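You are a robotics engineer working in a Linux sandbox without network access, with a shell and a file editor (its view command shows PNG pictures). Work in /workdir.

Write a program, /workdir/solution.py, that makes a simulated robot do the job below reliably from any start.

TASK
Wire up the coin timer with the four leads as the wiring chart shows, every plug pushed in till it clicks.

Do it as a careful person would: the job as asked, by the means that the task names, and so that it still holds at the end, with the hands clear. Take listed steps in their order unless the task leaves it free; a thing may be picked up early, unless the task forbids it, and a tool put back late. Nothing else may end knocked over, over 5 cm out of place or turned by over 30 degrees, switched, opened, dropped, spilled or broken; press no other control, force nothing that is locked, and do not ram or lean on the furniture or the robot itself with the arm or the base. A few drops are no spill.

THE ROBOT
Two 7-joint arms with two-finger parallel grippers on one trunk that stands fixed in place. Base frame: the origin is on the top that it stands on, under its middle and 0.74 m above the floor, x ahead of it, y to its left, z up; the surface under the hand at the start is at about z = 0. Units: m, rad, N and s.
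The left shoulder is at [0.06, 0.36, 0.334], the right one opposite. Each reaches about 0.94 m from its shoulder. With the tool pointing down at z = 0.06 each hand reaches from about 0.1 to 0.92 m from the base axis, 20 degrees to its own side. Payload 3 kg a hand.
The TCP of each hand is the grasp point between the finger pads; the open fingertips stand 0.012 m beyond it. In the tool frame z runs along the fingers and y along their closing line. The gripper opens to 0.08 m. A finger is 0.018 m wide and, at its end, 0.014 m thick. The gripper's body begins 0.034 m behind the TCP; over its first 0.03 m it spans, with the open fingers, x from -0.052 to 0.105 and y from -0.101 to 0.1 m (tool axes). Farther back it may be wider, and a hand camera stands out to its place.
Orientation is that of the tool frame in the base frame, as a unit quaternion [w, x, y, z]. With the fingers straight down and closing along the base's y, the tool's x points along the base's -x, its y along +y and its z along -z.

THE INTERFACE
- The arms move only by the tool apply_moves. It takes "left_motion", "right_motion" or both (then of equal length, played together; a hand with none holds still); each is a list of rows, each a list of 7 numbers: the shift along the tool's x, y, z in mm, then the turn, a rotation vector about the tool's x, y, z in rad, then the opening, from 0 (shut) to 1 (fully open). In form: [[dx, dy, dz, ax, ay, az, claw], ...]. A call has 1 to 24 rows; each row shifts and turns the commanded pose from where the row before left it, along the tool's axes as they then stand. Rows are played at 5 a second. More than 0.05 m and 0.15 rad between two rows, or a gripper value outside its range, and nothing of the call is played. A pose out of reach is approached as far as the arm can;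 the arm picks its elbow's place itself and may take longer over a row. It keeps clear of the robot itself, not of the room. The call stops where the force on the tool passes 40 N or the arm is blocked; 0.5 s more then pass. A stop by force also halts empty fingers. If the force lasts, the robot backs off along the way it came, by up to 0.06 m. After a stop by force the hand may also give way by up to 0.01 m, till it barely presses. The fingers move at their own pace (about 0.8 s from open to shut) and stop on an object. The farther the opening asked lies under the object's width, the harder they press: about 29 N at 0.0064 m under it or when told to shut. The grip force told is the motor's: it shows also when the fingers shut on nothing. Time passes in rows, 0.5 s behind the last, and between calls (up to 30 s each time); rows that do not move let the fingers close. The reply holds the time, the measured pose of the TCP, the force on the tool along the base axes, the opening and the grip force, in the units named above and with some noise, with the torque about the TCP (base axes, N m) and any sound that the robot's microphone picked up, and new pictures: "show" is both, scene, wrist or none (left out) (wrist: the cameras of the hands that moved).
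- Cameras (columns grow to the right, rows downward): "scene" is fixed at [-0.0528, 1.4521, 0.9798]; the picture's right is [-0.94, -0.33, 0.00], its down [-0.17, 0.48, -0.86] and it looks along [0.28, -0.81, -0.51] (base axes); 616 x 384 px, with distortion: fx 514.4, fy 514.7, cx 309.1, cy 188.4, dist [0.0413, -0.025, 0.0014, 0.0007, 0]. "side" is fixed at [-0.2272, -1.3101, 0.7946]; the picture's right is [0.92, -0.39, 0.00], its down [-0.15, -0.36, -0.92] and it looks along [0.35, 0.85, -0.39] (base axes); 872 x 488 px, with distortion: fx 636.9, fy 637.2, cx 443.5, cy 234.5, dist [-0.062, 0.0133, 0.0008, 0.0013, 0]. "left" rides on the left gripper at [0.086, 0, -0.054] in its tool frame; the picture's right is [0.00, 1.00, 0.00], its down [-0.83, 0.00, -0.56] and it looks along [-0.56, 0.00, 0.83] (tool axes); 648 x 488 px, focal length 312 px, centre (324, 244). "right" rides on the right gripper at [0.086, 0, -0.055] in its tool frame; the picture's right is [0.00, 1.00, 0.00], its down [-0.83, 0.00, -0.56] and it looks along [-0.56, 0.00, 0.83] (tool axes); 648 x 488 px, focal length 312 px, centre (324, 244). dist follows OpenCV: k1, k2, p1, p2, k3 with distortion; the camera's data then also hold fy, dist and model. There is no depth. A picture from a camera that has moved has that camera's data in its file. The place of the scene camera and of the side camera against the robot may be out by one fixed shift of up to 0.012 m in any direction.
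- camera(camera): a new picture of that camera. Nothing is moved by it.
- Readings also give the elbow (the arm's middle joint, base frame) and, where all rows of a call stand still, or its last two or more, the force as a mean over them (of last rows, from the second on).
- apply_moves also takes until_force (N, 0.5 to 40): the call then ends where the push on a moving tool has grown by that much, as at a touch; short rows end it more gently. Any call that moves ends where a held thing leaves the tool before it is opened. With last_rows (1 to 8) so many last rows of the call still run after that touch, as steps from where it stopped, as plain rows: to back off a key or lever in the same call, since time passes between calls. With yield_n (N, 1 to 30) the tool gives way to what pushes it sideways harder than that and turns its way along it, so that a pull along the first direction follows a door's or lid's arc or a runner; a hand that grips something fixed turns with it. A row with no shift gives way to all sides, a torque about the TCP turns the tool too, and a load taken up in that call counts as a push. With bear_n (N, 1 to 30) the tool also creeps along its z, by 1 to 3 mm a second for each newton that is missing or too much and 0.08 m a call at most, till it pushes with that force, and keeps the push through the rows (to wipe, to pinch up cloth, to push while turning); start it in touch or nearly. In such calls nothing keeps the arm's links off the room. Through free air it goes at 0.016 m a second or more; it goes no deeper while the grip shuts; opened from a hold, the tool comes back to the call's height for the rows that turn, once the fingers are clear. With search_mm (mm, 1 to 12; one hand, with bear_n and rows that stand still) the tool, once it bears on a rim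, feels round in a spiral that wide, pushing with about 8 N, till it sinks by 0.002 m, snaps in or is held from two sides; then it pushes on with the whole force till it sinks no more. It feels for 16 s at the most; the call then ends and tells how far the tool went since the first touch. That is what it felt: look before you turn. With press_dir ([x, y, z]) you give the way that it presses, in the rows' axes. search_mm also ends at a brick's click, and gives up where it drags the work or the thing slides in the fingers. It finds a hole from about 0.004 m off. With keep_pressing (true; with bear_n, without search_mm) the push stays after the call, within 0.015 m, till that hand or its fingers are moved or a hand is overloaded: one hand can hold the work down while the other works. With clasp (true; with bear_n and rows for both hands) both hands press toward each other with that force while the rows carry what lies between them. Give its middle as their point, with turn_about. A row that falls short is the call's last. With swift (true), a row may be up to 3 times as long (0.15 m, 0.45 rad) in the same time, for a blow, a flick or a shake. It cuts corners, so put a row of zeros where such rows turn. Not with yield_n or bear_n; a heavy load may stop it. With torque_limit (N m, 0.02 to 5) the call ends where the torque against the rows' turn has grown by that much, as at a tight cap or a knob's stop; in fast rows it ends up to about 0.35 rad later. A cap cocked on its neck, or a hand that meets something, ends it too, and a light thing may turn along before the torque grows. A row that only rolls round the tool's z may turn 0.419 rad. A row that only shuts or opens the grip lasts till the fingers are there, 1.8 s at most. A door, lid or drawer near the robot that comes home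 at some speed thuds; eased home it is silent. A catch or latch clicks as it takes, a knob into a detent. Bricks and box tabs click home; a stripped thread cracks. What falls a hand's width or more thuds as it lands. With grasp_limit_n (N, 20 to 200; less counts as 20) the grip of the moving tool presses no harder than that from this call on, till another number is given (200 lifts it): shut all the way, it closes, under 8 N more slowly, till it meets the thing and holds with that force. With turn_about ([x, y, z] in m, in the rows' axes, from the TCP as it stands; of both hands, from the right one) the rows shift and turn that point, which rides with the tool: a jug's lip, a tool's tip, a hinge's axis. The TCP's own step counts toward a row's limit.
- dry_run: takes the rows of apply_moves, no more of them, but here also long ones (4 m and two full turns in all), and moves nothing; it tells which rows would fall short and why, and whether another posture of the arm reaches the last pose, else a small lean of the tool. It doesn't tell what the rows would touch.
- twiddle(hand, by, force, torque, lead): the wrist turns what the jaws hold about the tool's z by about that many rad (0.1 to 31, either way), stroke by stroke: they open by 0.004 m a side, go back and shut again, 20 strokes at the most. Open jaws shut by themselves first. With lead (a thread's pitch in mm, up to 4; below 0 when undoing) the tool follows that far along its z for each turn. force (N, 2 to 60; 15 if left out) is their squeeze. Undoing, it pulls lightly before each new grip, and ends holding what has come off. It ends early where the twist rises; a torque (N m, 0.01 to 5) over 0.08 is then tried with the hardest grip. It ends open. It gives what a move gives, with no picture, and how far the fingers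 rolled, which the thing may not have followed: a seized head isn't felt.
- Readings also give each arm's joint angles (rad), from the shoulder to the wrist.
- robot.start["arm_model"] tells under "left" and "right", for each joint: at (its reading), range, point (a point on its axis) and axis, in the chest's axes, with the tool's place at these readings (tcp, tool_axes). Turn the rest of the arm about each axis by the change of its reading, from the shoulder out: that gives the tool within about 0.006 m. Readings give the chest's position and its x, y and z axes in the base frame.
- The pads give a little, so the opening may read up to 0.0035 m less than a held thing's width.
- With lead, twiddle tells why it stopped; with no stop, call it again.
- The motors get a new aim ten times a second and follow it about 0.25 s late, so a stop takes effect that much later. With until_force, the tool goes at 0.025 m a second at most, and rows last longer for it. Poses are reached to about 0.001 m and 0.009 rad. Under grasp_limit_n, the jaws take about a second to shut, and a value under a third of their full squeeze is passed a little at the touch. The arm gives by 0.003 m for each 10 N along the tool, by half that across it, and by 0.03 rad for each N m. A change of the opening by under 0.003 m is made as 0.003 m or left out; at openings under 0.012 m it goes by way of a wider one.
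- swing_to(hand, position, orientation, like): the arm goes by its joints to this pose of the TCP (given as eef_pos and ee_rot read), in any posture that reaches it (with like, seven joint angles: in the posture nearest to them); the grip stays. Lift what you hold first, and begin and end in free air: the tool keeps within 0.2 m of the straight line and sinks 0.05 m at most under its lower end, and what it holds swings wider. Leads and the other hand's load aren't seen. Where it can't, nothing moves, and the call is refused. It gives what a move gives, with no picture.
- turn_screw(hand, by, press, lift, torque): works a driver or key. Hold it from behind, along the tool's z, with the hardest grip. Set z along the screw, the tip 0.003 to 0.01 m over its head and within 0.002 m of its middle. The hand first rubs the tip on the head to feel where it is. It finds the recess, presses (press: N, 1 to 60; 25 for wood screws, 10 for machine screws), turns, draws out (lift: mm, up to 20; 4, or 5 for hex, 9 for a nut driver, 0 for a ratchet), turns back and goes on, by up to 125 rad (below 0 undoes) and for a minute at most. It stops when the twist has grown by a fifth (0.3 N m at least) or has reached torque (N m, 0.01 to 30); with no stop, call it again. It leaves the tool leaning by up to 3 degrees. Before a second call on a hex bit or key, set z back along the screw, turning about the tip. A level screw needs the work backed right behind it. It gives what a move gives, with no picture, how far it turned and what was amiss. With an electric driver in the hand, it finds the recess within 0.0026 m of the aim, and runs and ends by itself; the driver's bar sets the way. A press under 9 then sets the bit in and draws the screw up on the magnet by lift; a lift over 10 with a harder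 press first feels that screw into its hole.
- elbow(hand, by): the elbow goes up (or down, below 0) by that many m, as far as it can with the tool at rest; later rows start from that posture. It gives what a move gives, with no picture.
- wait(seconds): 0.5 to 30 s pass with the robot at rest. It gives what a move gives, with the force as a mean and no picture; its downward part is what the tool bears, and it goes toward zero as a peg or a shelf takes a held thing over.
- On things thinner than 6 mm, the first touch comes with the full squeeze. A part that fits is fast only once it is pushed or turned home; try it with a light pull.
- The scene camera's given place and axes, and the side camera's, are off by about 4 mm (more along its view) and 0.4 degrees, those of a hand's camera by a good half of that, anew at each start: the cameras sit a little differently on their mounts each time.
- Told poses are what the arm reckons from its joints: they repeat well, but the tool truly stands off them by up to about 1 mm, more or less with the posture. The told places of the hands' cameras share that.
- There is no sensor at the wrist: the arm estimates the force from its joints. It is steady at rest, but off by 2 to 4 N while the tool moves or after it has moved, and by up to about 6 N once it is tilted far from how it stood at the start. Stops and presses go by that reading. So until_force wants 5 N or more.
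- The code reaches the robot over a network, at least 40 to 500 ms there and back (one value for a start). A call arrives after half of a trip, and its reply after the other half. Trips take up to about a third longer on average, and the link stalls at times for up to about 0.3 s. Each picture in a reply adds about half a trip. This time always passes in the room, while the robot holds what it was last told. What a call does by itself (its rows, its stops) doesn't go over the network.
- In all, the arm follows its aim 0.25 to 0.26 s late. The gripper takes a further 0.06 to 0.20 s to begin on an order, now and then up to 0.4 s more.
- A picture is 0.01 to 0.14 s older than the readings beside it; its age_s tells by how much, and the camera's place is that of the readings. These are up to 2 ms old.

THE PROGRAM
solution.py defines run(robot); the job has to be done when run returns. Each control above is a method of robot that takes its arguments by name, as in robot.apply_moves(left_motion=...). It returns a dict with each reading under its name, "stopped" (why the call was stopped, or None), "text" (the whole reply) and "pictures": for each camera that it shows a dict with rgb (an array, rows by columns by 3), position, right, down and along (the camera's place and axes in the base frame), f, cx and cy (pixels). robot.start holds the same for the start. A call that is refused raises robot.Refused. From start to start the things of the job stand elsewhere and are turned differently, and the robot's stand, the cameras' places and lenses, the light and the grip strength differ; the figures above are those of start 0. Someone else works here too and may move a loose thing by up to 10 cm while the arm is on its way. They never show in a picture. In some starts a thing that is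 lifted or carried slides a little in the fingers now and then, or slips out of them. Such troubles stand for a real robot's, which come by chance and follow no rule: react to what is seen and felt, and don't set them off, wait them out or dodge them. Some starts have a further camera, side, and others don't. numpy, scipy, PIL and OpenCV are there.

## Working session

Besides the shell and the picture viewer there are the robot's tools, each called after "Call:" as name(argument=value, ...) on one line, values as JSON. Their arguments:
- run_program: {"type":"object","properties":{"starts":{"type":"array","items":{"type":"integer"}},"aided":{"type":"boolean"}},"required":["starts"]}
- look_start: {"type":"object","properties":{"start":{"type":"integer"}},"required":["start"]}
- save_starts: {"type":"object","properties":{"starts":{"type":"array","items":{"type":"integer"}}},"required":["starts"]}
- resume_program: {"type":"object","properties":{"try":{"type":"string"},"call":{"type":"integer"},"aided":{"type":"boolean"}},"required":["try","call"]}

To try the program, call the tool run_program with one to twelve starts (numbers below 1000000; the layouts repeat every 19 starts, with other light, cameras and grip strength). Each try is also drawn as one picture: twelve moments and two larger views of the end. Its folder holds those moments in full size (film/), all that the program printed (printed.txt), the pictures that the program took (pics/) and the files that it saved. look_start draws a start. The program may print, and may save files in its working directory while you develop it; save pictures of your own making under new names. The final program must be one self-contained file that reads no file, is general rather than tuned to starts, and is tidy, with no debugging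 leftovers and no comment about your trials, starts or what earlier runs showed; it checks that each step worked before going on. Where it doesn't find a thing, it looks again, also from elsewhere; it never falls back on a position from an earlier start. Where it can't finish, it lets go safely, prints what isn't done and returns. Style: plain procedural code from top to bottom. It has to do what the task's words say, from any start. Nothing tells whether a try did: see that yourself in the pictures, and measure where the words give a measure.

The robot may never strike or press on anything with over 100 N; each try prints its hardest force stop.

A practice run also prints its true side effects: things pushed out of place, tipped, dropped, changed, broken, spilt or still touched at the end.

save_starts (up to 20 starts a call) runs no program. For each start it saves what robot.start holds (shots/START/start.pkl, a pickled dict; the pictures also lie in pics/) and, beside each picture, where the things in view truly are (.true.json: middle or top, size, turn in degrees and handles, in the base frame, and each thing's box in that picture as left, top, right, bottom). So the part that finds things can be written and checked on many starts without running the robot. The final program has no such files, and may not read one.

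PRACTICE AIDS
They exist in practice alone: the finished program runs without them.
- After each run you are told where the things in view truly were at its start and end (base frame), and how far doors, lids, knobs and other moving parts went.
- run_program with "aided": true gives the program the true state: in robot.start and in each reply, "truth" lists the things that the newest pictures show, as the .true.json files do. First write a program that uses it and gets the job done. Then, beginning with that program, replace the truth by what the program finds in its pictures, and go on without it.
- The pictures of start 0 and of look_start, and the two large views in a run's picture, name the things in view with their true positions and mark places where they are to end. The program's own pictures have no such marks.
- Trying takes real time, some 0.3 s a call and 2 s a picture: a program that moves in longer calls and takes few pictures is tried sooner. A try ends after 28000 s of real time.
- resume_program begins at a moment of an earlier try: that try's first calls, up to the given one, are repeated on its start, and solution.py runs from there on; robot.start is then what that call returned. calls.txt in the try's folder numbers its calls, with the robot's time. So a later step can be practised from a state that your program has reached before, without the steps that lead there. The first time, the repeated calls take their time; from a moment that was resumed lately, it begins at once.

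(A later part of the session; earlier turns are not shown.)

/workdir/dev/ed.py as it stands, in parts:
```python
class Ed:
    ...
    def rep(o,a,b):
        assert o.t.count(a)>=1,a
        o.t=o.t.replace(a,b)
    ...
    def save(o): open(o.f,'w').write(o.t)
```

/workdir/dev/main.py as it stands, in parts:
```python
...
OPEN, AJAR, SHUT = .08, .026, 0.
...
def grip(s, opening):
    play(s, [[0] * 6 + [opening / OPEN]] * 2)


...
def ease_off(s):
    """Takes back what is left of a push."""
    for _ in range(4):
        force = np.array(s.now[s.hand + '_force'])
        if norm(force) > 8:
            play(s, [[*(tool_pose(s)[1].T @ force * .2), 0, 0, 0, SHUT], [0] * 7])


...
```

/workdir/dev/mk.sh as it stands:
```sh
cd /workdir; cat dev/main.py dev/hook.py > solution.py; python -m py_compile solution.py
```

```bash
cd /workdir/dev; sed -n 830,1233p main.py
```

```text
            cost += 1.5 * (seated[colour] == 0 and 1 in seated.values())
            # A rolled hand hangs low before the next port to the right, which had better be empty.
            cost += sum(s.goals[port][5] / 6 for port in WIRING[colour] for i, other in enumerate(LEAD)
                        if layout[i] < 8 and 0 < PORTS[port] - PORTS[other] < .13)
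            options.append((cost + outlook(s, *after_move(layout, stack, (left, left, right)))[0], move))
        s.foreseen[key] = min(options, default=(0, None))
    return s.foreseen[key]


def plan(s):
    """The best next move: the first for the lead whose turn it is, unless it pays to make room before."""
    layout = layout_now(s)
    s.foreseen = {}
    best = outlook(s, layout, s.stack)
    for colour in WIRING:
        moves, costs = moves_of(s, layout, s.stack, colour)
        # The cheapest move of each kind to each patch of the bench is tried.
        patches = np.c_[moves[:, 0], s.rough[moves[:, 2]], s.places[moves[:, 1], :2] // [.075, .05]]
        order = np.argsort(costs)[:(costs < 4).sum()]
        for k in order[np.unique(patches[order], axis=0, return_index=True)[1]]:
            best = min(best, (costs[k] + .5 + outlook(s, *after_move(layout, s.stack, moves[k]))[0], tuple(moves[k])))
    return best


# ---------------------------------------------------------------- handling a plug

def plugs_besides(s, port):
    """Every plug on the bench or in a port but the one for this port."""
    return [s.loose.get(other, seated_plug(s, other)) for other in (s.filled | s.loose.keys()) - {port}]


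def holding(plug, offset=(0, 0, 0), lean=LEAN):
    """The tool's pose that holds a plug, shifted in the plug's axes."""
    hold = HOLD * [lean / LEAN, 1, 1] - Z * .0025 * (1 - lean / LEAN)
    return plug[:3] + turned(*plug[3:]) @ (hold + offset), turned(*plug[3:]) @ tool(0, lean)


def gripped(plug, skew, aside=0):
    """A plug as it lies once the closing fingers have turned it and pushed it aside. The turn squeezes it forward."""
    shift = turned(plug[3] + skew) @ [.008 + .00018 * abs(skew), aside, 0] - turned(plug[3]) @ X * .008
    return plug + np.append(shift, skew)


def opening_for(skew):
    return AJAR + .0003 * abs(skew)


def way_down(plug, lean=LEAN):
    """From a look at a plug from above, by way of a close look, to the grip on it."""
    top = holding(plug, (-.015, 0, .144))[0], holding(plug, lean=lean * 2 / 3)[1]
    return [top] + [holding(plug, offset, lean) for offset in ((-.022, 0, .05), (-.008, 0, .02), (0, 0, 0))]


def way_up(plug, lean=LEAN):
    return [holding(plug, offset, lean) for offset in ((-.006, 0, .02), (-.008, 0, CARRY_Z - .016))]


def way_in(goal):
    """To just before a port and a little under it, where the port shows above the held plug."""
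    return [holding(goal, (-.04, 0, CARRY_Z - .05)), holding(goal, (-.035, 0, 0)), holding(goal, (-.028, 0, -.014))]


def way_onto(spot, lean=LEAN):
    return [holding(spot, (0, 0, height), lean) for height in (CARRY_Z - .016, .02, SHALLOW)]


def way_aloft(s, plug, over, landing, spot, lean):
    """Up till a lead dangles, across to above a landing place, and down so that its mate lies there and its cable in a bow."""
    x, y = landing[0] + .022, landing[1] + .02 * np.sign(landing[1] - spot[1])
    ahead = min(x + .06, s.face - .02)
    stations = [(plug[0] - .01, plug[1], .27), (min(over[0], s.face - .03), over[1], LIFT_Z), (ahead, y, LIFT_Z), (ahead, y, .4),
                (x, y, .36), (x - .05, (y + spot[1]) / 2, .25), (spot[0] - .03, spot[1], .13)]
    return [(np.array(station), tool(0, lean)) for station in stations]


def pick_up(s, port, skew, aside, lean, shallow):
    """From above a plug, measures it twice and grips it; gives how it then lies, or None.

    A shallow grip keeps the fingertips above cables that lie beside the plug.
    """
    colour, plug, opening, s.lean = LEAD[port], s.loose[port], opening_for(skew), lean
    above, rest = picture(s), WIRING.keys() - {colour}
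    view = above, evidence(above, colour)
    seen, quality = fit_plug([view], plug)
    if quality < .4 or norm(seen[:2] - plug[:2]) > .015 or abs(wrap(seen[3] - plug[3])) > 20:
        return None
    if not move(s, way_down(gripped(seen, skew, aside), lean)[1:2], opening, .03, until_force=12):
        return None
    close = picture(s)
    plug, _ = fit_plug([view, (close, evidence(close, colour))], seen, free=(0, 1, 2, 3))
    if np.divide(*plug_cover(close, plug, evidence(close, colour))) < .45 or lies_across(above, rest, plug):
        return None
    if hangs_between([cable_points(s, above, other) for other in rest], gripped(plug, skew, aside), opening - .004):
        return None
    s.lifted = SHALLOW * (shallow or clutter(above, rest, plug - np.append(turned(plug[3]) @ X * .01, 0), .014, .032) > .01)
    plug[2] = max(BODY[2] / 2, plug[2] - .001) + s.lifted
    plug = gripped(plug, skew, aside)
    if not hand_fits(s, way_down(plug, lean)[1:], opening - .006, plugs_besides(s, port), 0):
        return None
    move(s, way_down(plug, lean)[2:], opening, .008, until_force=8)
    if norm(tool_pose(s)[0] - holding(plug, lean=lean)[0]) > (.0065 if shallow else .004):
        return None
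    grip(s, SHUT)
    if not .011 < width(s) < BODY[1]:
        grip(s, opening)
        return None
    return plug


def lies_across(camera, colours, plug):
    """Whether one of these leads hides a part of a plug's body."""
    top = plug[:3] + grid(np.arange(-.012, .012, .001), np.arange(-.005, .0051, .001), [BODY[2] / 2])[:, :, 0] @ turned(plug[3]).T
    return sum((sample(camera, camera['masks'][colour], top) > .4).mean() for colour in colours) > .03


def hangs_between(cables, plug, opening):
    """Whether one of these cables hangs where the fingers would close on it together with a plug."""
    points = np.concatenate(cables)
    ahead, aside, _ = ((points[points[:, 2] > .01] - plug[:3]) @ turned(plug[3])).T
    return ((np.abs(ahead + .006) < .022) & (np.abs(aside) < opening / 2 + .002)).sum() > 3


def in_hand(s, camera, port):
    """How far the held plug stands above its proper place, at its tip and between the pads; None if not held well.

    Seen from behind, a plug that points up looks taller, and one that points down has its rear raised.
    """
    heights = np.arange(-.02, .02, .0002)
    axes, mask = turned(*s.goals[port][3:]), camera['masks'][LEAD[port]]
    rear = tool_pose(s)[0] - axes @ (HOLD + X * BODY[0] / 2)
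    strips = [sample(camera, mask, rear + grid([0], side * np.linspace(.003, .0055, 6), heights)[0] @ axes.T) for side in (1, -1)]
    run = np.cumsum(2 * np.mean(strips, 1).min(0) - 1)
    bottom, top = heights[run[:100].argmin()], heights[100 + run[100:].argmax()]
    raised = bottom + .0071
    pitch = 60 * max(0, top - bottom - .0158) - 70 * max(0, raised + s.lifted - .001)
    if width(s) < .011 or top - bottom < .011 or abs(pitch) > .25 or abs(raised + s.lifted) > .006:
        return None
    return raised + .038 * pitch, raised + .008 * pitch


def set_down(s, way):
    """Carries the held plug along a way that ends on the bench; tells whether it got there."""
    if move(s, way[:-1], SHUT, .02, until_force=12):
        move(s, way[-1:], SHUT, .008, until_force=7)
    return norm(tool_pose(s)[0] - way[-1][0]) < .01


def lay_down(s, port):
    """Lays the held plug on a free spot of the bench, and lets go."""
    i, layout, tries = list(LEAD).index(port), layout_now(s), 0
    costs = (s.strain.T if i % 2 else s.strain)[s.spots, layout[i ^ 1]] + s.going_on[i, s.spots] + s.putting[i, 0]
    costs += sum(hindrance(s, layout, LEAD[port]))[s.spots] + 4 * norm(s.places[s.spots, :2] - tool_pose(s)[0][:2], axis=1)
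    for spot in s.places[s.spots[np.argsort(costs)[:90:3]]]:
        place, axes = tool_pose(s)
        clear = np.array([min(place[0], s.face - .06), place[1], place[2]])
        way = [(clear, axes), (np.append(clear[:2], CARRY_Z), axes)] + way_onto(spot, s.lean)
        if width(s) < .003 or tries > 2:
            break
        if hand_fits(s, way, AJAR, plugs_besides(s, port)) and can_follow(s, way):
            if set_down(s, way):
                break
            tries += 1
    grip(s, AJAR)


def ease_off(s):
    """Takes back what is left of a push."""
    for _ in range(4):
        force = np.array(s.now[s.hand + '_force'])
        if norm(force) > 8:
            play(s, [[*(tool_pose(s)[1].T @ force * .2), 0, 0, 0, SHUT], [0] * 7])


def push(s, aim, home):
    """Pushes the held plug's tip into its port, then brings the pads in line and pushes on till it clicks."""
    place, axes = aim
    press = dict(bear_n=27, press_dir=(axes.T @ X).tolist())
    s.clicked = False
    if not move(s, [(place - X * .005, axes)], SHUT, .002, until_force=8):
        play(s, [[0] * 7] * 5, search_mm=4, **press)
    for wiggle in np.array([0 * Z, -Z, Z, Y, -Y]) * .002:
        off = home[0] + wiggle - tool_pose(s)[0]
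        if s.clicked or width(s) < .011 or not -.006 < off[0] < .009 or norm(off[1:]) > .01:
            break
        play(s, [[*(axes.T @ (off * [0, 250, 250])), 0, 0, 0, SHUT]] * 4 + [[0] * 7] * 4, **press)
    ease_off(s)
    return s.clicked


def plug_in(s, port):
    """Aims the held plug at its port by sight and pushes it in, twice if need be."""
    colour, goal = LEAD[port], s.goals[port].copy()
    for _ in range(2):
        if not move(s, way_in(goal)[1:], SHUT, .008, until_force=14):
            return False
        camera = picture(s, 4)
        raised = in_hand(s, camera, port)
        if raised is None:
            return False
        middle, quality = find_port(camera, port_place(s, port), colour in FLAT)
        if quality > .33:
            goal[1:3] = middle[1:]
        tip = .012 if colour in FLAT else .009
        move(s, [holding(goal, (-tip - gap, 0, -raised[0])) for gap in (.009, .005)], SHUT, .008)
        if push(s, *(holding(goal, (0, 0, -height)) for height in raised)):
            return True
        place, axes = tool_pose(s)
        move(s, [(place - X * .02, axes)], SHUT, .006)
    return False


def skews_for(plug):
    """Angles at which the hand may come down on a plug, straight first, then turned toward the rig."""
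    return np.array([0, 12, -12, 24, -24]) * (-1 if plug[3] > 0 else 1)


def grips_for(s, port, leans):
    """The ways (skew, shift aside, lean) in which the hand has room to come down on a plug, the plainest first.

    Once a plug has given trouble, they are taken at random.
    """
    plug, cables = s.loose[port], [s.cables[colour] for colour in WIRING if colour != LEAD[port]]
    grips = []
    for skew, lean in product(skews_for(plug), leans):
        for aside in (0, .0035, -.0035):
            held, opening = gripped(plug, skew, aside), opening_for(skew)
            if hand_fits(s, way_down(held, lean), opening, plugs_besides(s, port)) and not hangs_between(cables, held, opening - .006):
                grips.append((skew, aside, lean))
                break
    if s.setbacks[port] > 1:
        s.dice.shuffle(grips)
    return grips


def connect(s, port):
    """Takes a plug from the bench to its port. Gives None if no hand can do that from where it lies."""
    goal, others = s.goals[port], plugs_besides(s, port)
    for skew, aside, _ in grips_for(s, port, [LEAN]):
        held = gripped(s.loose[port], skew, aside)
        way = way_up(held) + way_in(goal)
        if s.misses < 4 and hand_fits(s, way, BODY[1] - .004, others) and begin(s, way_down(held) + way + [holding(goal)]):
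            break
    else:
        return None
    plug = pick_up(s, port, skew, aside, LEAN, False)
    if plug is None:
        return False
    if LEAD[port] in FLAT and width(s) < BODY[2]:
        s.on_edge.add(port)
        grip(s, AJAR)
    elif move(s, way_up(plug) + way_in(goal)[:1], SHUT, .02, until_force=14) and plug_in(s, port):
        s.home.add(port)
        grip(s, AJAR)
    else:
        lay_down(s, port)
    return True


def shift(s, port, spot, landing):
    """Takes a plug to a spot on the bench; with a landing place, it lifts the whole lead and lays the mate there.

    Gives None if no hand can do that.
    """
    plug, others = s.loose[port], plugs_besides(s, port)
    overs = [plug]
    if landing is not None:
        # The hand rises to above the mate if it can. But a lead that lies under another would wind round it so.
        free = not weighed_down(s, layout_now(s), s.stack, LEAD[port])
        overs = [*np.linspace(s.loose.get(MATE[port], plug), plug, 3)[:2 * free]]
        overs += [plug[:3] + Y * np.clip(landing[1] - plug[1], -most, most) for most in (0, .05, .1, .15)]
    for (skew, aside, lean), over in product(grips_for(s, port, (10, LEAN, 0))[:4], overs):
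        held, onto = gripped(plug, skew, aside), way_onto(spot, lean)
        aloft = [] if landing is None else way_aloft(s, plug, over, landing, spot, lean)
        way = way_up(held, lean) + aloft + onto + way_off(*onto[-1])
        if s.misses < 4 and hand_fits(s, way, AJAR - .007, others) and begin(s, way_down(held, lean) + way):
            break
    else:
        return None
    plug = pick_up(s, port, skew, aside, lean, True)
    if plug is None:
        return False
    lifted = move(s, way_up(plug, lean) + aloft[:3], SHUT, .02, until_force=12)
    if lifted and (not aloft or move(s, aloft[3:], SHUT, .012)) and set_down(s, onto):
        grip(s, AJAR)
    else:
        lay_down(s, port)
    return True


def grip_seated(s, port, way):
    """Grips a plug that sits in its port, with a hand that can go on along a way."""
    down, s.lean = way_down(s.goals[port]), LEAN
    rise(s)
    if not begin(s, down + way) or not move(s, down[1:], AJAR, .012, until_force=8):
        return False
    grip(s, SHUT)
    return True


def pull_out(s, port):
    """Takes a plug from its port back to the bench."""
    out = [holding(s.goals[port], (-.035, 0, 0))]
    if not grip_seated(s, port, out):
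        return None
    move(s, out, SHUT, .004)
    s.home.discard(port)
    lay_down(s, port)
    return True


def press_home(s, port):
    """Presses a plug home once more, since a tug on its lead may have drawn it out a little without a sound."""
    if grip_seated(s, port, []):
        if width(s) > .011:
            play(s, [[0] * 7] * 5, bear_n=20, press_dir=(tool_pose(s)[1].T @ X).tolist())
            ease_off(s)
        grip(s, AJAR)


def make_move(s, i, place, mate):
    """Tells whether a move was made, or gives None if no hand can make it."""
    port, spot, s.misses = list(LEAD)[i], s.places[place].copy(), 0
    if port in s.filled:
        return pull_out(s, port)
    if place == i:
        return connect(s, port)
    spot[3] = outward(i) * np.clip(outward(i) * sprung(i, spot, s.places[mate]), 0, 25)
    return shift(s, port, spot, s.places[mate] if s.rough[mate] else None)


def next_step(s):
    """Makes the best move that the arms can follow. Tells whether anything could be tried."""
    prepare_plan(s)
    if any(pull_out(s, port) for port in s.filled - s.home):
        return True
    for _ in range(12):
        _, (i, place, mate) = plan(s)
        port = list(LEAD)[i]
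        if port not in s.loose and port not in s.filled:
            break
        done = make_move(s, i, place, mate)
        if done:
            s.stack = after_move(layout_now(s), s.stack, (i, place, mate))[1]
            s.setbacks = {other: count / 2 for other, count in s.setbacks.items()}
            s.setbacks[port] = s.unfit[port] = 0
            if place != i and port not in s.filled:
                s.moved[LEAD[port]] += 1
                s.done.append((i, s.places[place]))
            s.landed.discard(port)
            if s.rough[mate]:
                s.setbacks[MATE[port]] = s.unfit[MATE[port]] = 0
                s.landed.add(MATE[port])
                s.on_edge -= {port, MATE[port]}
        if done is not None:
            s.setbacks[port] += not done
            return True
        # What no hand can do is made dearer, and the next best move is sought.
        if place == i:
            s.unfit[port] += 3
            s.going_on[i, 8 + i] += 3
        else:
            kinds = slice(1, 3) if s.rough[mate] else slice(0, 1)
            s.putting[i, kinds] += .4 + 5 * nearness(s.places[s.spots], s.places[[place]], .035)[:, 0]
    return False


def wire_up(s):
    views = np.array([(0, 0, 0), (-.02, .14, -.06), (-.02, -.14, -.06), (-.06, 0, .03)])
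    idle, pressed = 0, False
    for _ in range(MOST_STEPS):
        survey(s, views[idle % len(views)])
        # A plug that has clicked counts as out only if a look from elsewhere misses it too.
        if s.home - s.filled:
            survey(s, views[(idle + 1) % len(views)])
            s.home &= s.filled
        if len(s.home) < len(PORTS):
            idle, pressed = 0 if next_step(s) else idle + 1, False
        elif pressed:
            return
        else:
            for port in PORTS:
                press_home(s, port)
            pressed = True
        if idle > 2 * len(views):
            raise Stuck('no plug is found that a hand can take')
    raise Stuck('too many setbacks')


def run(robot):
    # Till the rig is found, it is taken to stand close by, so that the hands keep high.
    s = SimpleNamespace(robot=robot, now=robot.start, hand='left', face=.3, middle=.1, dice=np.random.default_rng(0),
                        camera_shift={hand: np.zeros(3) for hand in HANDS}, grey={hand: np.ones(3) for hand in HANDS},
                        clicked=False, misses=0, done=[], lifted=0, lean=LEAN, stack=tuple(WIRING), home=set(), landed=set(), on_edge=set(),
                        setbacks=dict.fromkeys(PORTS, 0), unfit=dict.fromkeys(PORTS, 0), moved=dict.fromkeys(WIRING, 0))
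    try:
        get_ready(s)
        find_rig(s)
        size_up_reach(s)
        wire_up(s)
        print('All four leads are plugged in.')
    except (Stuck, robot.Refused) as reason:
        grip(s, AJAR)
        rise(s)
        print(f'Stopped: {reason}. Not plugged in: {", ".join(sorted(set(PORTS) - s.home))}.')
```

```bash
cd /workdir/dev; cat hook.py; cat lb.py; cat ed.py
```

```text
# ======== development logging
import time as _t, pickle as _pk
MOST_STEPS=26
_LOG=open('log.txt','w');_G=globals();_S=[None];_T=[None];_N=[0];_RES=None
_SH={'POWER SUPPLY':'rL','timer POWER':'rR','COIN ACCEPTOR':'yL','timer COIN':'yR','timer LOCK':'gL','LID LOCK':'gR','timer VALVE':'bL','WATER VALVE':'bR'}
def _f(v):
    if isinstance(v,np.ndarray):
        if v.shape==(4,): return '[%.0f %.0f %.0f]'%((_S[0].face-v[0])*1000,(v[1]-_S[0].middle)*1000,v[3])
        if v.shape==(3,): return '[%.1f %.1f %.1f]'%tuple(v*1000)
        return str(np.round(v,1).tolist()).replace(' ','')
    if isinstance(v,(float,np.floating)): return '%.3g'%v
    if isinstance(v,(list,tuple)): return '('+' '.join(_f(x) for x in v)+')'
    if isinstance(v,(dict,SimpleNamespace)): return ''
    return _SH.get(str(v),str(v))
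def log(*a): print('%4.0f #%d'%(_S[0].now['time'] if _S[0] else 0,_N[0]),*[_f(x) for x in a],file=_LOG,flush=True)
def _truth(col=None):
    T=_T[0]
    if not T: return []
    T=T['things'] if isinstance(T,dict) else T;o=[]
    for t in T:
        if 'plug' in t['name'] and (col is None or col in t['name']):
            c=t['name'].split()[0];h=t['yaw']+90;g=np.append(np.array(t['centre'])+turned(h)@X*(-.003 if c in FLAT else -.0014),wrap(h))
            o.append((c[0],g,'z%.0f'%(g[2]*1000),t['tilt'],round((t['foot_top_z'][1]-t['foot_top_z'][0])*1000)))
    return o
def _wrap(name,pre=None,post=None):
    f=_G[name]
    def g(*a,**k):
        if a and isinstance(a[0],SimpleNamespace): _S[0]=a[0]
        if pre: pre(*a,**k)
        r=f(*a,**k)
        if post: post(r,*a,**k)
        return r
    _G[name]=g
class _R:
    def __init__(o,r): o.r=r;o.start=r.start;o.Refused=r.Refused
    def __getattr__(o,n):
        def g(**k):
            try: r=getattr(o.r,n)(**k)
            except o.r.Refused as e: log('  !refused',n,str(e)[:100]);raise
            _N[0]+=1
            if n=='camera': _T[0]=r.get('truth');return r
            if n=='dry_run':
                if 'short' in r['text']: log('  !dry',r['text'][25:130].replace('\n',' '))
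                return r
            x=' '.join(l for l in r['text'].split('\n') if not l.startswith(('left_','right_','time','chest','stopped','stops so far')) and 'joints allow' not in l)
            st=(r.get('stopped') or '').replace('stopped in ','').replace('the force on the tool changed by as much as was asked','FORCE').split('; the commanded')[0].replace('the left tool went since the first touch','').replace('the right tool went since the first touch','')
            x=x.replace('the left tool went since the first touch','').replace('the right tool went since the first touch','')
            if (st or x) and not ('snap' in x and 'bear_n' in k and 'search_mm' not in k): log('  !',n[:5],'srch'*('search_mm' in k),st[:100],x[:120],r.get(_S[0].hand+'_force'))
            return r
        return g
def _near(col,p):
    T=_truth(col)
    return min(T,key=lambda t:norm(t[1][:3]-p[:3])) if T else None
def _dump(kind,s,cam,**k):
    c={a:b for a,b in cam.items() if a not in('masks','grey','rgb','vivid')};c['png']=cv2.imencode('.png',cam['rgb'][...,::-1])[1]
    _pk.dump(dict(cam=c,pose=tool_pose(s),truth=_T[0],face=s.face,middle=s.middle,grey=s.grey[s.hand],width=width(s),**k),open('%s_%03d.pkl'%(kind,_N[0]),'wb'))
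def _presurvey(s,o):
    _pk.dump(dict(s={k:v for k,v in vars(s).items() if k not in('robot','view','now','foreseen','places','putting','taking','going_on','strain','landings','off_bench','laying','gripping','rough','spots')},start={k:v for k,v in s.robot.start.items() if k in('arm_model','chest axes','chest position')}),open('state_%03d.pkl'%_N[0],'wb'));s._at=_N[0]
def _survey(r,s,o):
    log('SURVEY@%d'%s._at,'home',len(s.home),*['open:'+_SH[p] for p in s.filled-s.home],*[_SH[p]+_f(v) for p,v in s.loose.items()],'/','stack',''.join(c[0] for c in s.stack),*['%s>%s:%.0f'%(a[0],b[0],v) for (a,b),v in crossings(s,s.view).items() if v>1],*['MISSING:'+_SH[p] for p in PORTS if p not in s.filled and p not in s.loose])
    _dump('survey',s,s.view,loose=s.loose,filled=s.filled,home=s.home)
    bad=[t for t in _truth() if (t[1][2]<.03 or t[1][0]<s.face-.0165) and (abs(t[3]-90)>4 or t[4]>16 or t[1][2]>.009 or min([norm(t[1][:2]-p[:2])+abs(wrap(t[1][3]-p[3]))/3000 for p in s.loose.values()]+[1])>.008)]
    if bad: log('   odd',*bad)
def _inhand(r,s,cam,port):
    col=LEAD[port]
    p=tool_pose(s)[0]-HOLD;t=_near(col,p);s._ih=('ih',r if r is None else [x*1000 for x in r],*(('true',t[1][:3]-p,t[3],round(t[1][3])) if t else ()));_dump('hand',s,cam,colour=col,lifted=s.lifted)
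    if r is None: log(' ',*s._ih,'w',width(s)*1000)
def _pick(r,s,port,skew,aside,lean,sh):
    t=_near(LEAD[port],s.loose[port])
    log('  pick',port,s.hand[0],'sk%d %sl%d%s'%(skew,'as%+d '%(aside*1000) if aside else '',lean,' sh'*(s.lifted>0)),r,'w',width(s)*1000,*(('err',turned(r[3]-skew).T@(r[:3]-turned(r[3])@X*(.008+.00018*abs(skew))+turned(r[3]-skew)@X*.008-t[1][:3]-Z*s.lifted),round(wrap(r[3]-skew-t[1][3]))) if r is not None and t else ('line',_LINE.get('pick_up'),t)))
def _push(r,s,aim,home):
    log('  push',r,tool_pose(s)[0]-home[0],*s._ih,*s._po,'F',np.array(s.now[s.hand+'_force'])/1000)
    if not r:
        cam=picture(s,4);_dump('fail',s,cam);p=tool_pose(s)[0]-HOLD;t=_near(None,p)
        if t: log('    after',t[1][:3]-p,t[3],round(t[1][3]))
def _pl(s,p): return '%s(%.0f,%.0f)'%('~'*bool(s.rough[p]),(s.face-s.places[p,0])*1e3,(s.places[p,1]-s.middle)*1e3)
def _plan(r,s):
    i,p,m=r[1];log('  plan %.1f |'%r[0],list(_SH.values())[i]+('' if p==i else _pl(s,p))+(_pl(s,m) if s.rough[m] else ''))
import sys as _sys
_LINE={}
def _lines(name):
    f=_G[name]
    def prof(fr,ev,arg):
        if ev=='return' and fr.f_code is f.__code__: _LINE[name]=fr.f_lineno-f.__code__.co_firstlineno
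    def g(*a,**k):
        _sys.setprofile(prof)
        try: return f(*a,**k)
        finally: _sys.setprofile(None)
    _G[name]=g
_lines('pick_up')
_wrap('survey',pre=_presurvey,post=_survey)
_wrap('check_camera',post=lambda r,s:r or log('camera FAILED',s.hand))
_wrap('find_rig',post=lambda r,s:log('rig %.1f %.1f'%(s.face*1000,s.middle*1000),s.camera_shift['left'],s.camera_shift['right']))
_wrap('size_up_reach',post=lambda r,s:log('rolls',*[_SH[p]+'%d'%g[5] for p,g in s.goals.items() if g[5]]))
_wrap('find_port',post=lambda r,c,p,f:setattr(_S[0],'_po',('port',r[0]-p,r[1])))
_wrap('in_hand',post=_inhand)
_wrap('connect',post=lambda r,s,port:r or log('CONNECT',port,r))
_wrap('shift',post=lambda r,s,port,spot,l:log('STEP' if l is None else 'LIFT',port,spot,'' if l is None else l,r))
_wrap('plan',post=_plan)
_wrap('pull_out',post=lambda r,s,p:log('PULLOUT',p,r))
_wrap('grip_seated',post=lambda r,s,p,w:r or log('SEATED grip failed',p))
_wrap('hangs_between',post=lambda r,c,p,o:r and o>.0215 and log('  hangs',p))
_wrap('lay_down',pre=lambda *a:log('  laydown'))
_wrap('swing',post=lambda r,s,g,p=None:r or log('  swing failed',s.hand,np.array(s.now[s.hand+'_joint angles']),g))
_wrap('pick_up',post=_pick)
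_wrap('push',post=_push)
_wrap('move',post=lambda r,s,p,*a,**k:r or s.now['stopped'] or log('  move short',tool_pose(s)[0]-p[-1][0],norm(turn_between(tool_pose(s)[1],p[-1][1]))))
_run=run
def run(robot):
    t=_t.time();R=_R(robot)
    if _RES:
        D=_pk.loads(_RES[1]);R.start={**robot.start,**D['start']};_N[0]=_RES[0]
        def back(s): vars(s).update(D['s']);_S[0]=s
        _G['get_ready']=back;_G['find_rig']=_G['size_up_reach']=lambda s:None
    _run(R);log('END real',_t.time()-t,'cpu',_t.process_time(),open('printed.txt').read() if 0 else '')
import sys,glob,re
# lb.py START [RUN] [from call] [to call]: a brief log
d=sorted(glob.glob('/workdir/runs/%s_start%s'%(sys.argv[2] if len(sys.argv)>2 else '*',sys.argv[1])))[-1];print(d)
a,b=(int(sys.argv[3]) if len(sys.argv)>3 else 0),(int(sys.argv[4]) if len(sys.argv)>4 else 9999)
last={};out=[];L=open(d+'/log.txt').read().split('\n');odd=set()
for n,l in enumerate(L):
    m=re.match(r'\s*(\d+) #(\d+) +(.*)',l)
    if not m: continue
    c,x=int(m[2]),m[3]
    if x.startswith('SURVEY'):
        P={k:tuple(map(float,v.split())) for k,v in re.findall(r'(\w\w)\[([^]]*)\]',x)}
        ch=[k+'[%d %d %d]'%v for k,v in P.items() if k not in last or max(abs(v[0]-last[k][0]),abs(v[1]-last[k][1]),abs(v[2]-last[k][2]))>12 or (c>=a and not out)]
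        last={k:(v if any(z.startswith(k) for z in ch) else last[k]) for k,v in P.items()}
        x='\n@%s h%s '%(x.split()[0][7:],x.split()[2])+' '.join(ch+re.findall(r'(?:open|MISSING):\w+',x)+re.findall(r'stack (\w+)',x))
    elif x.startswith('odd'):
        o=[q for q in re.findall(r'\((\w) \[([^]]*)\] z(\d+) (\d+) (\d+)\)',x) if abs(int(q[3])-90)>9 or int(q[2])>10 or int(q[4])<=16]
        n_=[q for q in o if (q[0],int(q[1].split()[1])//15) not in odd];odd={(q[0],int(q[1].split()[1])//15) for q in o}
        if not n_: continue
        x='ODD '+' '.join('%s[%s]z%s t%s'%q[:4] for q in n_)
    elif x.startswith('plan'): x='P'+x.split()[1]+x.split('|')[1]
    elif x.startswith('pick'): x=re.sub(r' w 15[.\d]* err.*','',re.sub(r'\[[^]]*\]','',x,count=1) if 'None' not in x else x.split(' (')[0]).replace('sk0 ','')[5:]
    elif x.startswith('push True'): x='OK'
    elif x.startswith('!'):
        if 'FORCE  (' in x: x='!F'+x.split('row ')[1].split()[0]
        elif 'srch' in x: x='!srch'
        else: x=x[:70]
    elif x.startswith(('STEP','LIFT')):
        if x.endswith('True'): continue
        x=x.split()[-1].replace('None','No')
    elif x.startswith('CONNECT'): x=x.split()[-1].replace('None','No')
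    if x.startswith('hangs') or x.endswith('None'):
        x='hangs' if x[0]=='h' else x.split(' [')[0]+' No'
        if x in out[-2:]: continue
    if a<=c<=b: out.append(x)
print('; '.join(out))
class Ed:
    def __init__(o,f): o.f=f;o.t=open(f).read()
    def rep(o,a,b):
        assert o.t.count(a)>=1,a
        o.t=o.t.replace(a,b)
    def between(o,a,b,new):
        i=o.t.index(a);j=o.t.index(b,i);o.t=o.t[:i]+new+o.t[j:]
    def save(o): open(o.f,'w').write(o.t)
```

```bash
cd /workdir/dev; cp main.py main_v7.py; python - <<'E'
from ed import Ed
e=Ed('main.py')
e.rep("""            ease_off(s)
        grip(s, AJAR)


def make_move""","""            ease_off(s)
        else:
            s.home.discard(port)
        grip(s, AJAR)


def make_move""")
e.save()
E
sh mk.sh
```

```text
(no output)
```

Call:
run_program(starts=[0,1,2,3,5,8,9,17], aided=true)

```text
start 0: the program ran to its end; ended at 985 s after 465 calls; force stops 0; side effects: none; picture: runs/023_start0/film.png
truly, at the start (base frame, m): green lead middle [0.263, 0.317, 0.003]; green plug middle [0.362, 0.394, 0.007], turned -81.0 degrees; green plug middle [0.382, 0.275, 0.007], turned -81.0 degrees; red lead middle [0.283, 0.088, 0.003]; red plug middle [0.398, 0.135, 0.007], turned -97.0 degrees; red plug middle [0.384, 0.016, 0.007], turned -97.0 degrees; blue lead middle [0.28, -0.008, 0.004]; blue plug middle [0.375, 0.071, 0.007], turned -79.0 degrees; blue plug middle [0.398, -0.047, 0.007], turned -79.0 degrees; yellow lead middle [0.26, -0.194, 0.003]; yellow plug middle [0.361, -0.12, 0.007], turned -83.0 degrees; yellow plug middle [0.377, -0.239, 0.007], turned -83.0 degrees; wiring chart middle [0.641, 0.073, 0.163], turned -87.0 degrees
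truly, at the end (base frame, m): green lead middle [0.329, 0.02, 0.016]; green plug middle [0.428, 0.114, 0.042], turned -90.0 degrees; green plug middle [0.428, -0.072, 0.042], turned -90.0 degrees; red lead middle [0.327, 0.258, 0.018]; red plug middle [0.426, 0.355, 0.042], turned -90.0 degrees; red plug middle [0.426, 0.162, 0.042], turned -90.0 degrees; blue lead middle [0.326, -0.08, 0.02]; blue plug middle [0.426, 0.018, 0.042], turned -90.0 degrees; blue plug middle [0.426, -0.175, 0.042], turned -90.0 degrees; yellow lead middle [0.326, 0.16, 0.02]; yellow plug middle [0.428, 0.252, 0.042], turned -90.0 degrees; yellow plug middle [0.428, 0.066, 0.042], turned -90.0 degrees; pine sprig middle [0.368, -0.764, 0.07], turned -90.0 degrees; wiring chart middle [0.641, 0.073, 0.163], turned -87.0 degrees; sprig stand middle [0.33, -0.8, 0.014], turned -90.0 degrees
All four leads are plugged in.

start 1: the program ran to its end; ended at 880 s after 359 calls; force stops 0; side effects: none; picture: runs/023_start1/film.png
truly, at the start (base frame, m): green lead middle [0.281, 0.301, 0.004]; green plug middle [0.407, 0.3, 0.007], turned -119.0 degrees; green plug middle [0.349, 0.195, 0.007], turned -119.0 degrees; red lead middle [0.27, 0.242, 0.003]; red plug middle [0.394, 0.248, 0.007], turned -116.0 degrees; red plug middle [0.341, 0.14, 0.007], turned -116.0 degrees; blue lead middle [0.26, 0.023, 0.003]; blue plug middle [0.368, 0.085, 0.007], turned -89.0 degrees; blue plug middle [0.37, -0.035, 0.007], turned -89.0 degrees; yellow lead middle [0.21, -0.127, 0.003]; yellow plug middle [0.336, -0.13, 0.007], turned -120.0 degrees; yellow plug middle [0.276, -0.234, 0.007], turned -120.0 degrees; wiring chart middle [0.627, 0.124, 0.163], turned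 -92.0 degrees
truly, at the end (base frame, m): green lead middle [0.326, 0.022, 0.02]; green plug middle [0.428, 0.114, 0.042], turned -90.0 degrees; green plug middle [0.428, -0.072, 0.042], turned -90.0 degrees; red lead middle [0.326, 0.259, 0.02]; red plug middle [0.426, 0.355, 0.042], turned -91.0 degrees; red plug middle [0.426, 0.162, 0.042], turned -91.0 degrees; blue lead middle [0.326, -0.078, 0.02]; blue plug middle [0.426, 0.018, 0.042], turned -90.0 degrees; blue plug middle [0.426, -0.175, 0.042], turned -90.0 degrees; yellow lead middle [0.326, 0.161, 0.021]; yellow plug middle [0.428, 0.252, 0.042], turned -90.0 degrees; yellow plug middle [0.428, 0.066, 0.042], turned -90.0 degrees; pine sprig middle [0.368, -0.764, 0.07], turned -90.0 degrees; wiring chart middle [0.627, 0.124, 0.163], turned -92.0 degrees; sprig stand middle [0.33, -0.8, 0.014], turned -90.0 degrees
All four leads are plugged in.

start 2: the program ran to its end; ended at 973 s after 396 calls; force stops 0; side effects: none; picture: runs/023_start2/film.png
truly, at the start (base frame, m): green lead middle [0.28, 0.363, 0.003]; green plug middle [0.377, 0.444, 0.007], turned -79.0 degrees; green plug middle [0.401, 0.326, 0.007], turned -79.0 degrees; red lead middle [0.218, 0.161, 0.004]; red plug middle [0.327, 0.208, 0.007], turned -98.0 degrees; red plug middle [0.326, 0.086, 0.007], turned -101.0 degrees; blue lead middle [0.26, 0.06, 0.003]; blue plug middle [0.345, 0.154, 0.007], turned -72.0 degrees; blue plug middle [0.38, 0.039, 0.007], turned -72.0 degrees; yellow lead middle [0.287, -0.085, 0.003]; yellow plug middle [0.404, -0.038, 0.007], turned -97.0 degrees; yellow plug middle [0.39, -0.157, 0.007], turned -97.0 degrees; wiring chart middle [0.615, 0.005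, 0.163], turned -90.0 degrees; tall bamboo middle [0.365, -0.33, 0.099], turned -55.0 degrees
truly, at the end (base frame, m): green lead middle [0.326, 0.021, 0.02]; green plug middle [0.428, 0.114, 0.042], turned -90.0 degrees; green plug middle [0.428, -0.072, 0.042], turned -90.0 degrees; red lead middle [0.326, 0.26, 0.02]; red plug middle [0.426, 0.355, 0.042], turned -91.0 degrees; red plug middle [0.426, 0.162, 0.042], turned -91.0 degrees; blue lead middle [0.327, -0.077, 0.018]; blue plug middle [0.426, 0.018, 0.042], turned -90.0 degrees; blue plug middle [0.426, -0.175, 0.042], turned -89.0 degrees; yellow lead middle [0.326, 0.161, 0.019]; yellow plug middle [0.428, 0.252, 0.042], turned -90.0 degrees; yellow plug middle [0.428, 0.066, 0.042], turned -90.0 degrees; pine sprig middle [0.368, -0.764, 0.07], turned -90.0 degrees; wiring chart middle [0.615, 0.005, 0.163], turned -90.0 degrees; sprig stand middle [0.33, -0.8, 0.014], turned -90.0 degrees
All four leads are plugged in.

start 3: the program ran to its end; ended at 1153 s after 534 calls; force stops 0; side effects: none; picture: runs/023_start3/film.png
truly, at the start (base frame, m): green lead middle [0.259, 0.208, 0.003]; green plug middle [0.351, 0.292, 0.007], turned -76.0 degrees; green plug middle [0.382, 0.176, 0.007], turned -77.0 degrees; red lead middle [0.229, 0.168, 0.004]; red plug middle [0.337, 0.231, 0.007], turned -89.0 degrees; red plug middle [0.339, 0.111, 0.007], turned -89.0 degrees; blue lead middle [0.285, -0.01, 0.003]; blue plug middle [0.377, 0.072, 0.007], turned -80.0 degrees; blue plug middle [0.405, -0.045, 0.007], turned -77.0 degrees; yellow lead middle [0.256, -0.016, 0.004]; yellow plug middle [0.377, 0.0, 0.007], turned -115.0 degrees; yellow plug middle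 [0.339, -0.117, 0.007], turned -113.0 degrees; wiring chart middle [0.641, 0.117, 0.163], turned -89.0 degrees; tall bamboo middle [0.365, -0.33, 0.099], turned -55.0 degrees; desk bell middle [0.89, -0.06, 0.031], turned -90.0 degrees; short bamboo middle [0.365, -0.385, 0.069], turned -140.0 degrees
truly, at the end (base frame, m): green lead middle [0.326, 0.019, 0.019]; green plug middle [0.428, 0.114, 0.042], turned -90.0 degrees; green plug middle [0.428, -0.072, 0.042], turned -89.0 degrees; red lead middle [0.327, 0.257, 0.018]; red plug middle [0.426, 0.355, 0.042], turned -90.0 degrees; red plug middle [0.426, 0.162, 0.042], turned -90.0 degrees; blue lead middle [0.326, -0.08, 0.02]; blue plug middle [0.426, 0.017, 0.042], turned -88.0 degrees; blue plug middle [0.426, -0.175, 0.042], turned -89.0 degrees; yellow lead middle [0.326, 0.16, 0.02]; yellow plug middle [0.428, 0.252, 0.042], turned -90.0 degrees; yellow plug middle [0.428, 0.066, 0.042], turned -89.0 degrees; pine sprig middle [0.368, -0.764, 0.07], turned -90.0 degrees; wiring chart middle [0.641, 0.117, 0.163], turned -89.0 degrees; sprig stand middle [0.33, -0.8, 0.014], turned -90.0 degrees
All four leads are plugged in.

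start 5: the program ran to its end; ended at 1082 s after 506 calls; force stops 0; side effects: none; picture: runs/023_start5/film.png
truly, at the start (base frame, m): green lead middle [0.236, 0.408, 0.004]; green plug middle [0.339, 0.48, 0.007], turned -84.0 degrees; green plug middle [0.352, 0.361, 0.007], turned -82.0 degrees; red lead middle [0.27, 0.309, 0.004]; red plug middle [0.393, 0.317, 0.007], turned -116.0 degrees; red plug middle [0.343, 0.207, 0.007], turned -116.0 degrees; blue lead middle [0.288, 0.232, 0.003]; blue plug middle [0.412, 0.224, 0.007], turned -123.0 degrees; blue plug middle [0.347, 0.123, 0.007], turned -123.0 degrees; yellow lead middle [0.265, -0.077, 0.003]; yellow plug middle [0.311, 0.04, 0.007], turned -50.0 degrees; yellow plug middle [0.388, -0.052, 0.007], turned -50.0 degrees; wiring chart middle [0.629, 0.153, 0.163], turned -89.0 degrees; tall bamboo middle [0.365, -0.28, 0.099], turned -55.0 degrees
truly, at the end (base frame, m): green lead middle [0.205, 0.452, 0.003]; green plug middle [0.338, 0.48, 0.007], turned -92.0 degrees; green plug middle [0.291, 0.403, 0.007], turned -87.0 degrees; red lead middle [0.327, 0.318, 0.021]; red plug middle [0.426, 0.405, 0.042], turned -90.0 degrees; red plug middle [0.426, 0.212, 0.043], turned -90.0 degrees; blue lead middle [0.326, -0.029, 0.019]; blue plug middle [0.426, 0.068, 0.042], turned -90.0 degrees; blue plug middle [0.426, -0.125, 0.042], turned -90.0 degrees; yellow lead middle [0.312, 0.239, 0.009]; yellow plug middle [0.362, 0.101, 0.008], turned -151.0 degrees; yellow plug middle [0.392, 0.329, 0.01], turned -58.0 degrees; wiring chart middle [0.629, 0.153, 0.163], turned -89.0 degrees; chestnut jelly bar middle [0.29, 0.79, 0.012], turned -95.0 degrees
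Stopped: too many setbacks. Not plugged in: COIN ACCEPTOR, LID LOCK, timer COIN, timer LOCK.

start 8: the program ran to its end; ended at 914 s after 413 calls; force stops 2, the hardest at 42 N; side effects: none; picture: runs/023_start8/film.png
truly, at the start (base frame, m): green lead middle [0.279, 0.432, 0.003]; green plug middle [0.385, 0.5, 0.007], turned -86.0 degrees; green plug middle [0.394, 0.38, 0.007], turned -86.0 degrees; red lead middle [0.283, 0.183, 0.004]; red plug middle [0.392, 0.223, 0.007], turned -93.0 degrees; red plug middle [0.387, 0.103, 0.007], turned -93.0 degrees; blue lead middle [0.281, 0.07, 0.003]; blue plug middle [0.385, 0.139, 0.007], turned -85.0 degrees; blue plug middle [0.394, 0.019, 0.007], turned -85.0 degrees; yellow lead middle [0.187, 0.046, 0.003]; yellow plug middle [0.294, 0.112, 0.007], turned -88.0 degrees; yellow plug middle [0.301, -0.008, 0.007], turned -87.0 degrees; wiring chart middle [0.637, 0.134, 0.163], turned -92.0 degrees
truly, at the end (base frame, m): green lead middle [0.325, 0.121, 0.021]; green plug middle [0.428, 0.214, 0.042], turned -90.0 degrees; green plug middle [0.428, 0.028, 0.042], turned -89.0 degrees; red lead middle [0.328, 0.37, 0.019]; red plug middle [0.426, 0.455, 0.042], turned -92.0 degrees; red plug middle [0.426, 0.262, 0.042], turned -90.0 degrees; blue lead middle [0.326, 0.021, 0.02]; blue plug middle [0.426, 0.118, 0.042], turned -89.0 degrees; blue plug middle [0.426, -0.075, 0.042], turned -89.0 degrees; yellow lead middle [0.33, 0.259, 0.018]; yellow plug middle [0.428, 0.352, 0.042], turned -90.0 degrees; yellow plug middle [0.428, 0.166, 0.042], turned -90.0 degrees; wiring chart middle [0.637, 0.134, 0.163], turned -92.0 degrees; chestnut jelly bar middle [0.29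, 0.84, 0.012], turned -95.0 degrees
All four leads are plugged in.

start 9: the program ran to its end; ended at 702 s after 338 calls; force stops 0; side effects: none; picture: runs/023_start9/film.png
truly, at the start (base frame, m): green lead middle [0.275, 0.253, 0.003]; green plug middle [0.388, 0.313, 0.007], turned -90.0 degrees; green plug middle [0.383, 0.193, 0.007], turned -93.0 degrees; red lead middle [0.283, 0.22, 0.004]; red plug middle [0.393, 0.28, 0.007], turned -90.0 degrees; red plug middle [0.391, 0.16, 0.007], turned -91.0 degrees; blue lead middle [0.214, 0.075, 0.003]; blue plug middle [0.337, 0.09, 0.007], turned -112.0 degrees; blue plug middle [0.292, -0.021, 0.007], turned -112.0 degrees; yellow lead middle [0.287, -0.212, 0.003]; yellow plug middle [0.383, -0.132, 0.007], turned -79.0 degrees; yellow plug middle [0.407, -0.249, 0.007], turned -79.0 degrees; wiring chart middle [0.648, 0.072, 0.163], turned -92.0 degrees; tall bamboo middle [0.365, -0.33, 0.099], turned -55.0 degrees
truly, at the end (base frame, m): green lead middle [0.326, 0.021, 0.02]; green plug middle [0.428, 0.114, 0.042], turned -90.0 degrees; green plug middle [0.428, -0.072, 0.042], turned -90.0 degrees; red lead middle [0.326, 0.259, 0.019]; red plug middle [0.426, 0.355, 0.042], turned -91.0 degrees; red plug middle [0.426, 0.162, 0.042], turned -91.0 degrees; blue lead middle [0.326, -0.08, 0.02]; blue plug middle [0.426, 0.018, 0.042], turned -90.0 degrees; blue plug middle [0.426, -0.175, 0.042], turned -89.0 degrees; yellow lead middle [0.325, 0.159, 0.021]; yellow plug middle [0.428, 0.252, 0.042], turned -90.0 degrees; yellow plug middle [0.428, 0.066, 0.042], turned -90.0 degrees; wiring chart middle [0.648, 0.072, 0.163], turned -92.0 degrees; chestnut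 jelly bar middle [0.29, 0.74, 0.012], turned -95.0 degrees
All four leads are plugged in.

start 17: the program ran to its end; ended at 1068 s after 437 calls; force stops 0; side effects: none; picture: runs/023_start17/film.png
truly, at the start (base frame, m): green lead middle [0.141, 0.167, 0.004]; green plug middle [0.232, 0.251, 0.007], turned -75.0 degrees; green plug middle [0.264, 0.136, 0.007], turned -78.0 degrees; red lead middle [0.222, 0.106, 0.004]; red plug middle [0.337, 0.182, 0.007], turned -80.0 degrees; red plug middle [0.32, 0.062, 0.007], turned -76.0 degrees; blue lead middle [0.19, 0.006, 0.004]; blue plug middle [0.313, -0.006, 0.007], turned -126.0 degrees; blue plug middle [0.246, -0.105, 0.007], turned -126.0 degrees; yellow lead middle [0.181, -0.18, 0.003]; yellow plug middle [0.306, -0.199, 0.007], turned -127.0 degrees; yellow plug middle [0.234, -0.295, 0.007], turned -127.0 degrees; wiring chart middle [0.595, 0.107, 0.163], turned -89.0 degrees; desk bell middle [0.84, -0.11, 0.031], turned -90.0 degrees; tall bamboo middle [0.315, -0.38, 0.099], turned -55.0 degrees
truly, at the end (base frame, m): green lead middle [0.276, -0.029, 0.018]; green plug middle [0.378, 0.064, 0.042], turned -90.0 degrees; green plug middle [0.378, -0.122, 0.042], turned -90.0 degrees; red lead middle [0.277, 0.206, 0.018]; red plug middle [0.376, 0.305, 0.042], turned -90.0 degrees; red plug middle [0.376, 0.112, 0.042], turned -91.0 degrees; blue lead middle [0.277, -0.125, 0.019]; blue plug middle [0.376, -0.032, 0.042], turned -90.0 degrees; blue plug middle [0.376, -0.225, 0.042], turned -90.0 degrees; yellow lead middle [0.276, 0.107, 0.02]; yellow plug middle [0.378, 0.202, 0.042], turned -90.0 degrees; yellow plug middle [0.378, 0.016, 0.042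], turned -90.0 degrees; pine sprig middle [0.318, -0.814, 0.07], turned -90.0 degrees; wiring chart middle [0.595, 0.107, 0.163], turned -89.0 degrees; sprig stand middle [0.28, -0.85, 0.014], turned -90.0 degrees; ornament base middle [0.29, -0.65, 0.034], turned -90.0 degrees
All four leads are plugged in.
```

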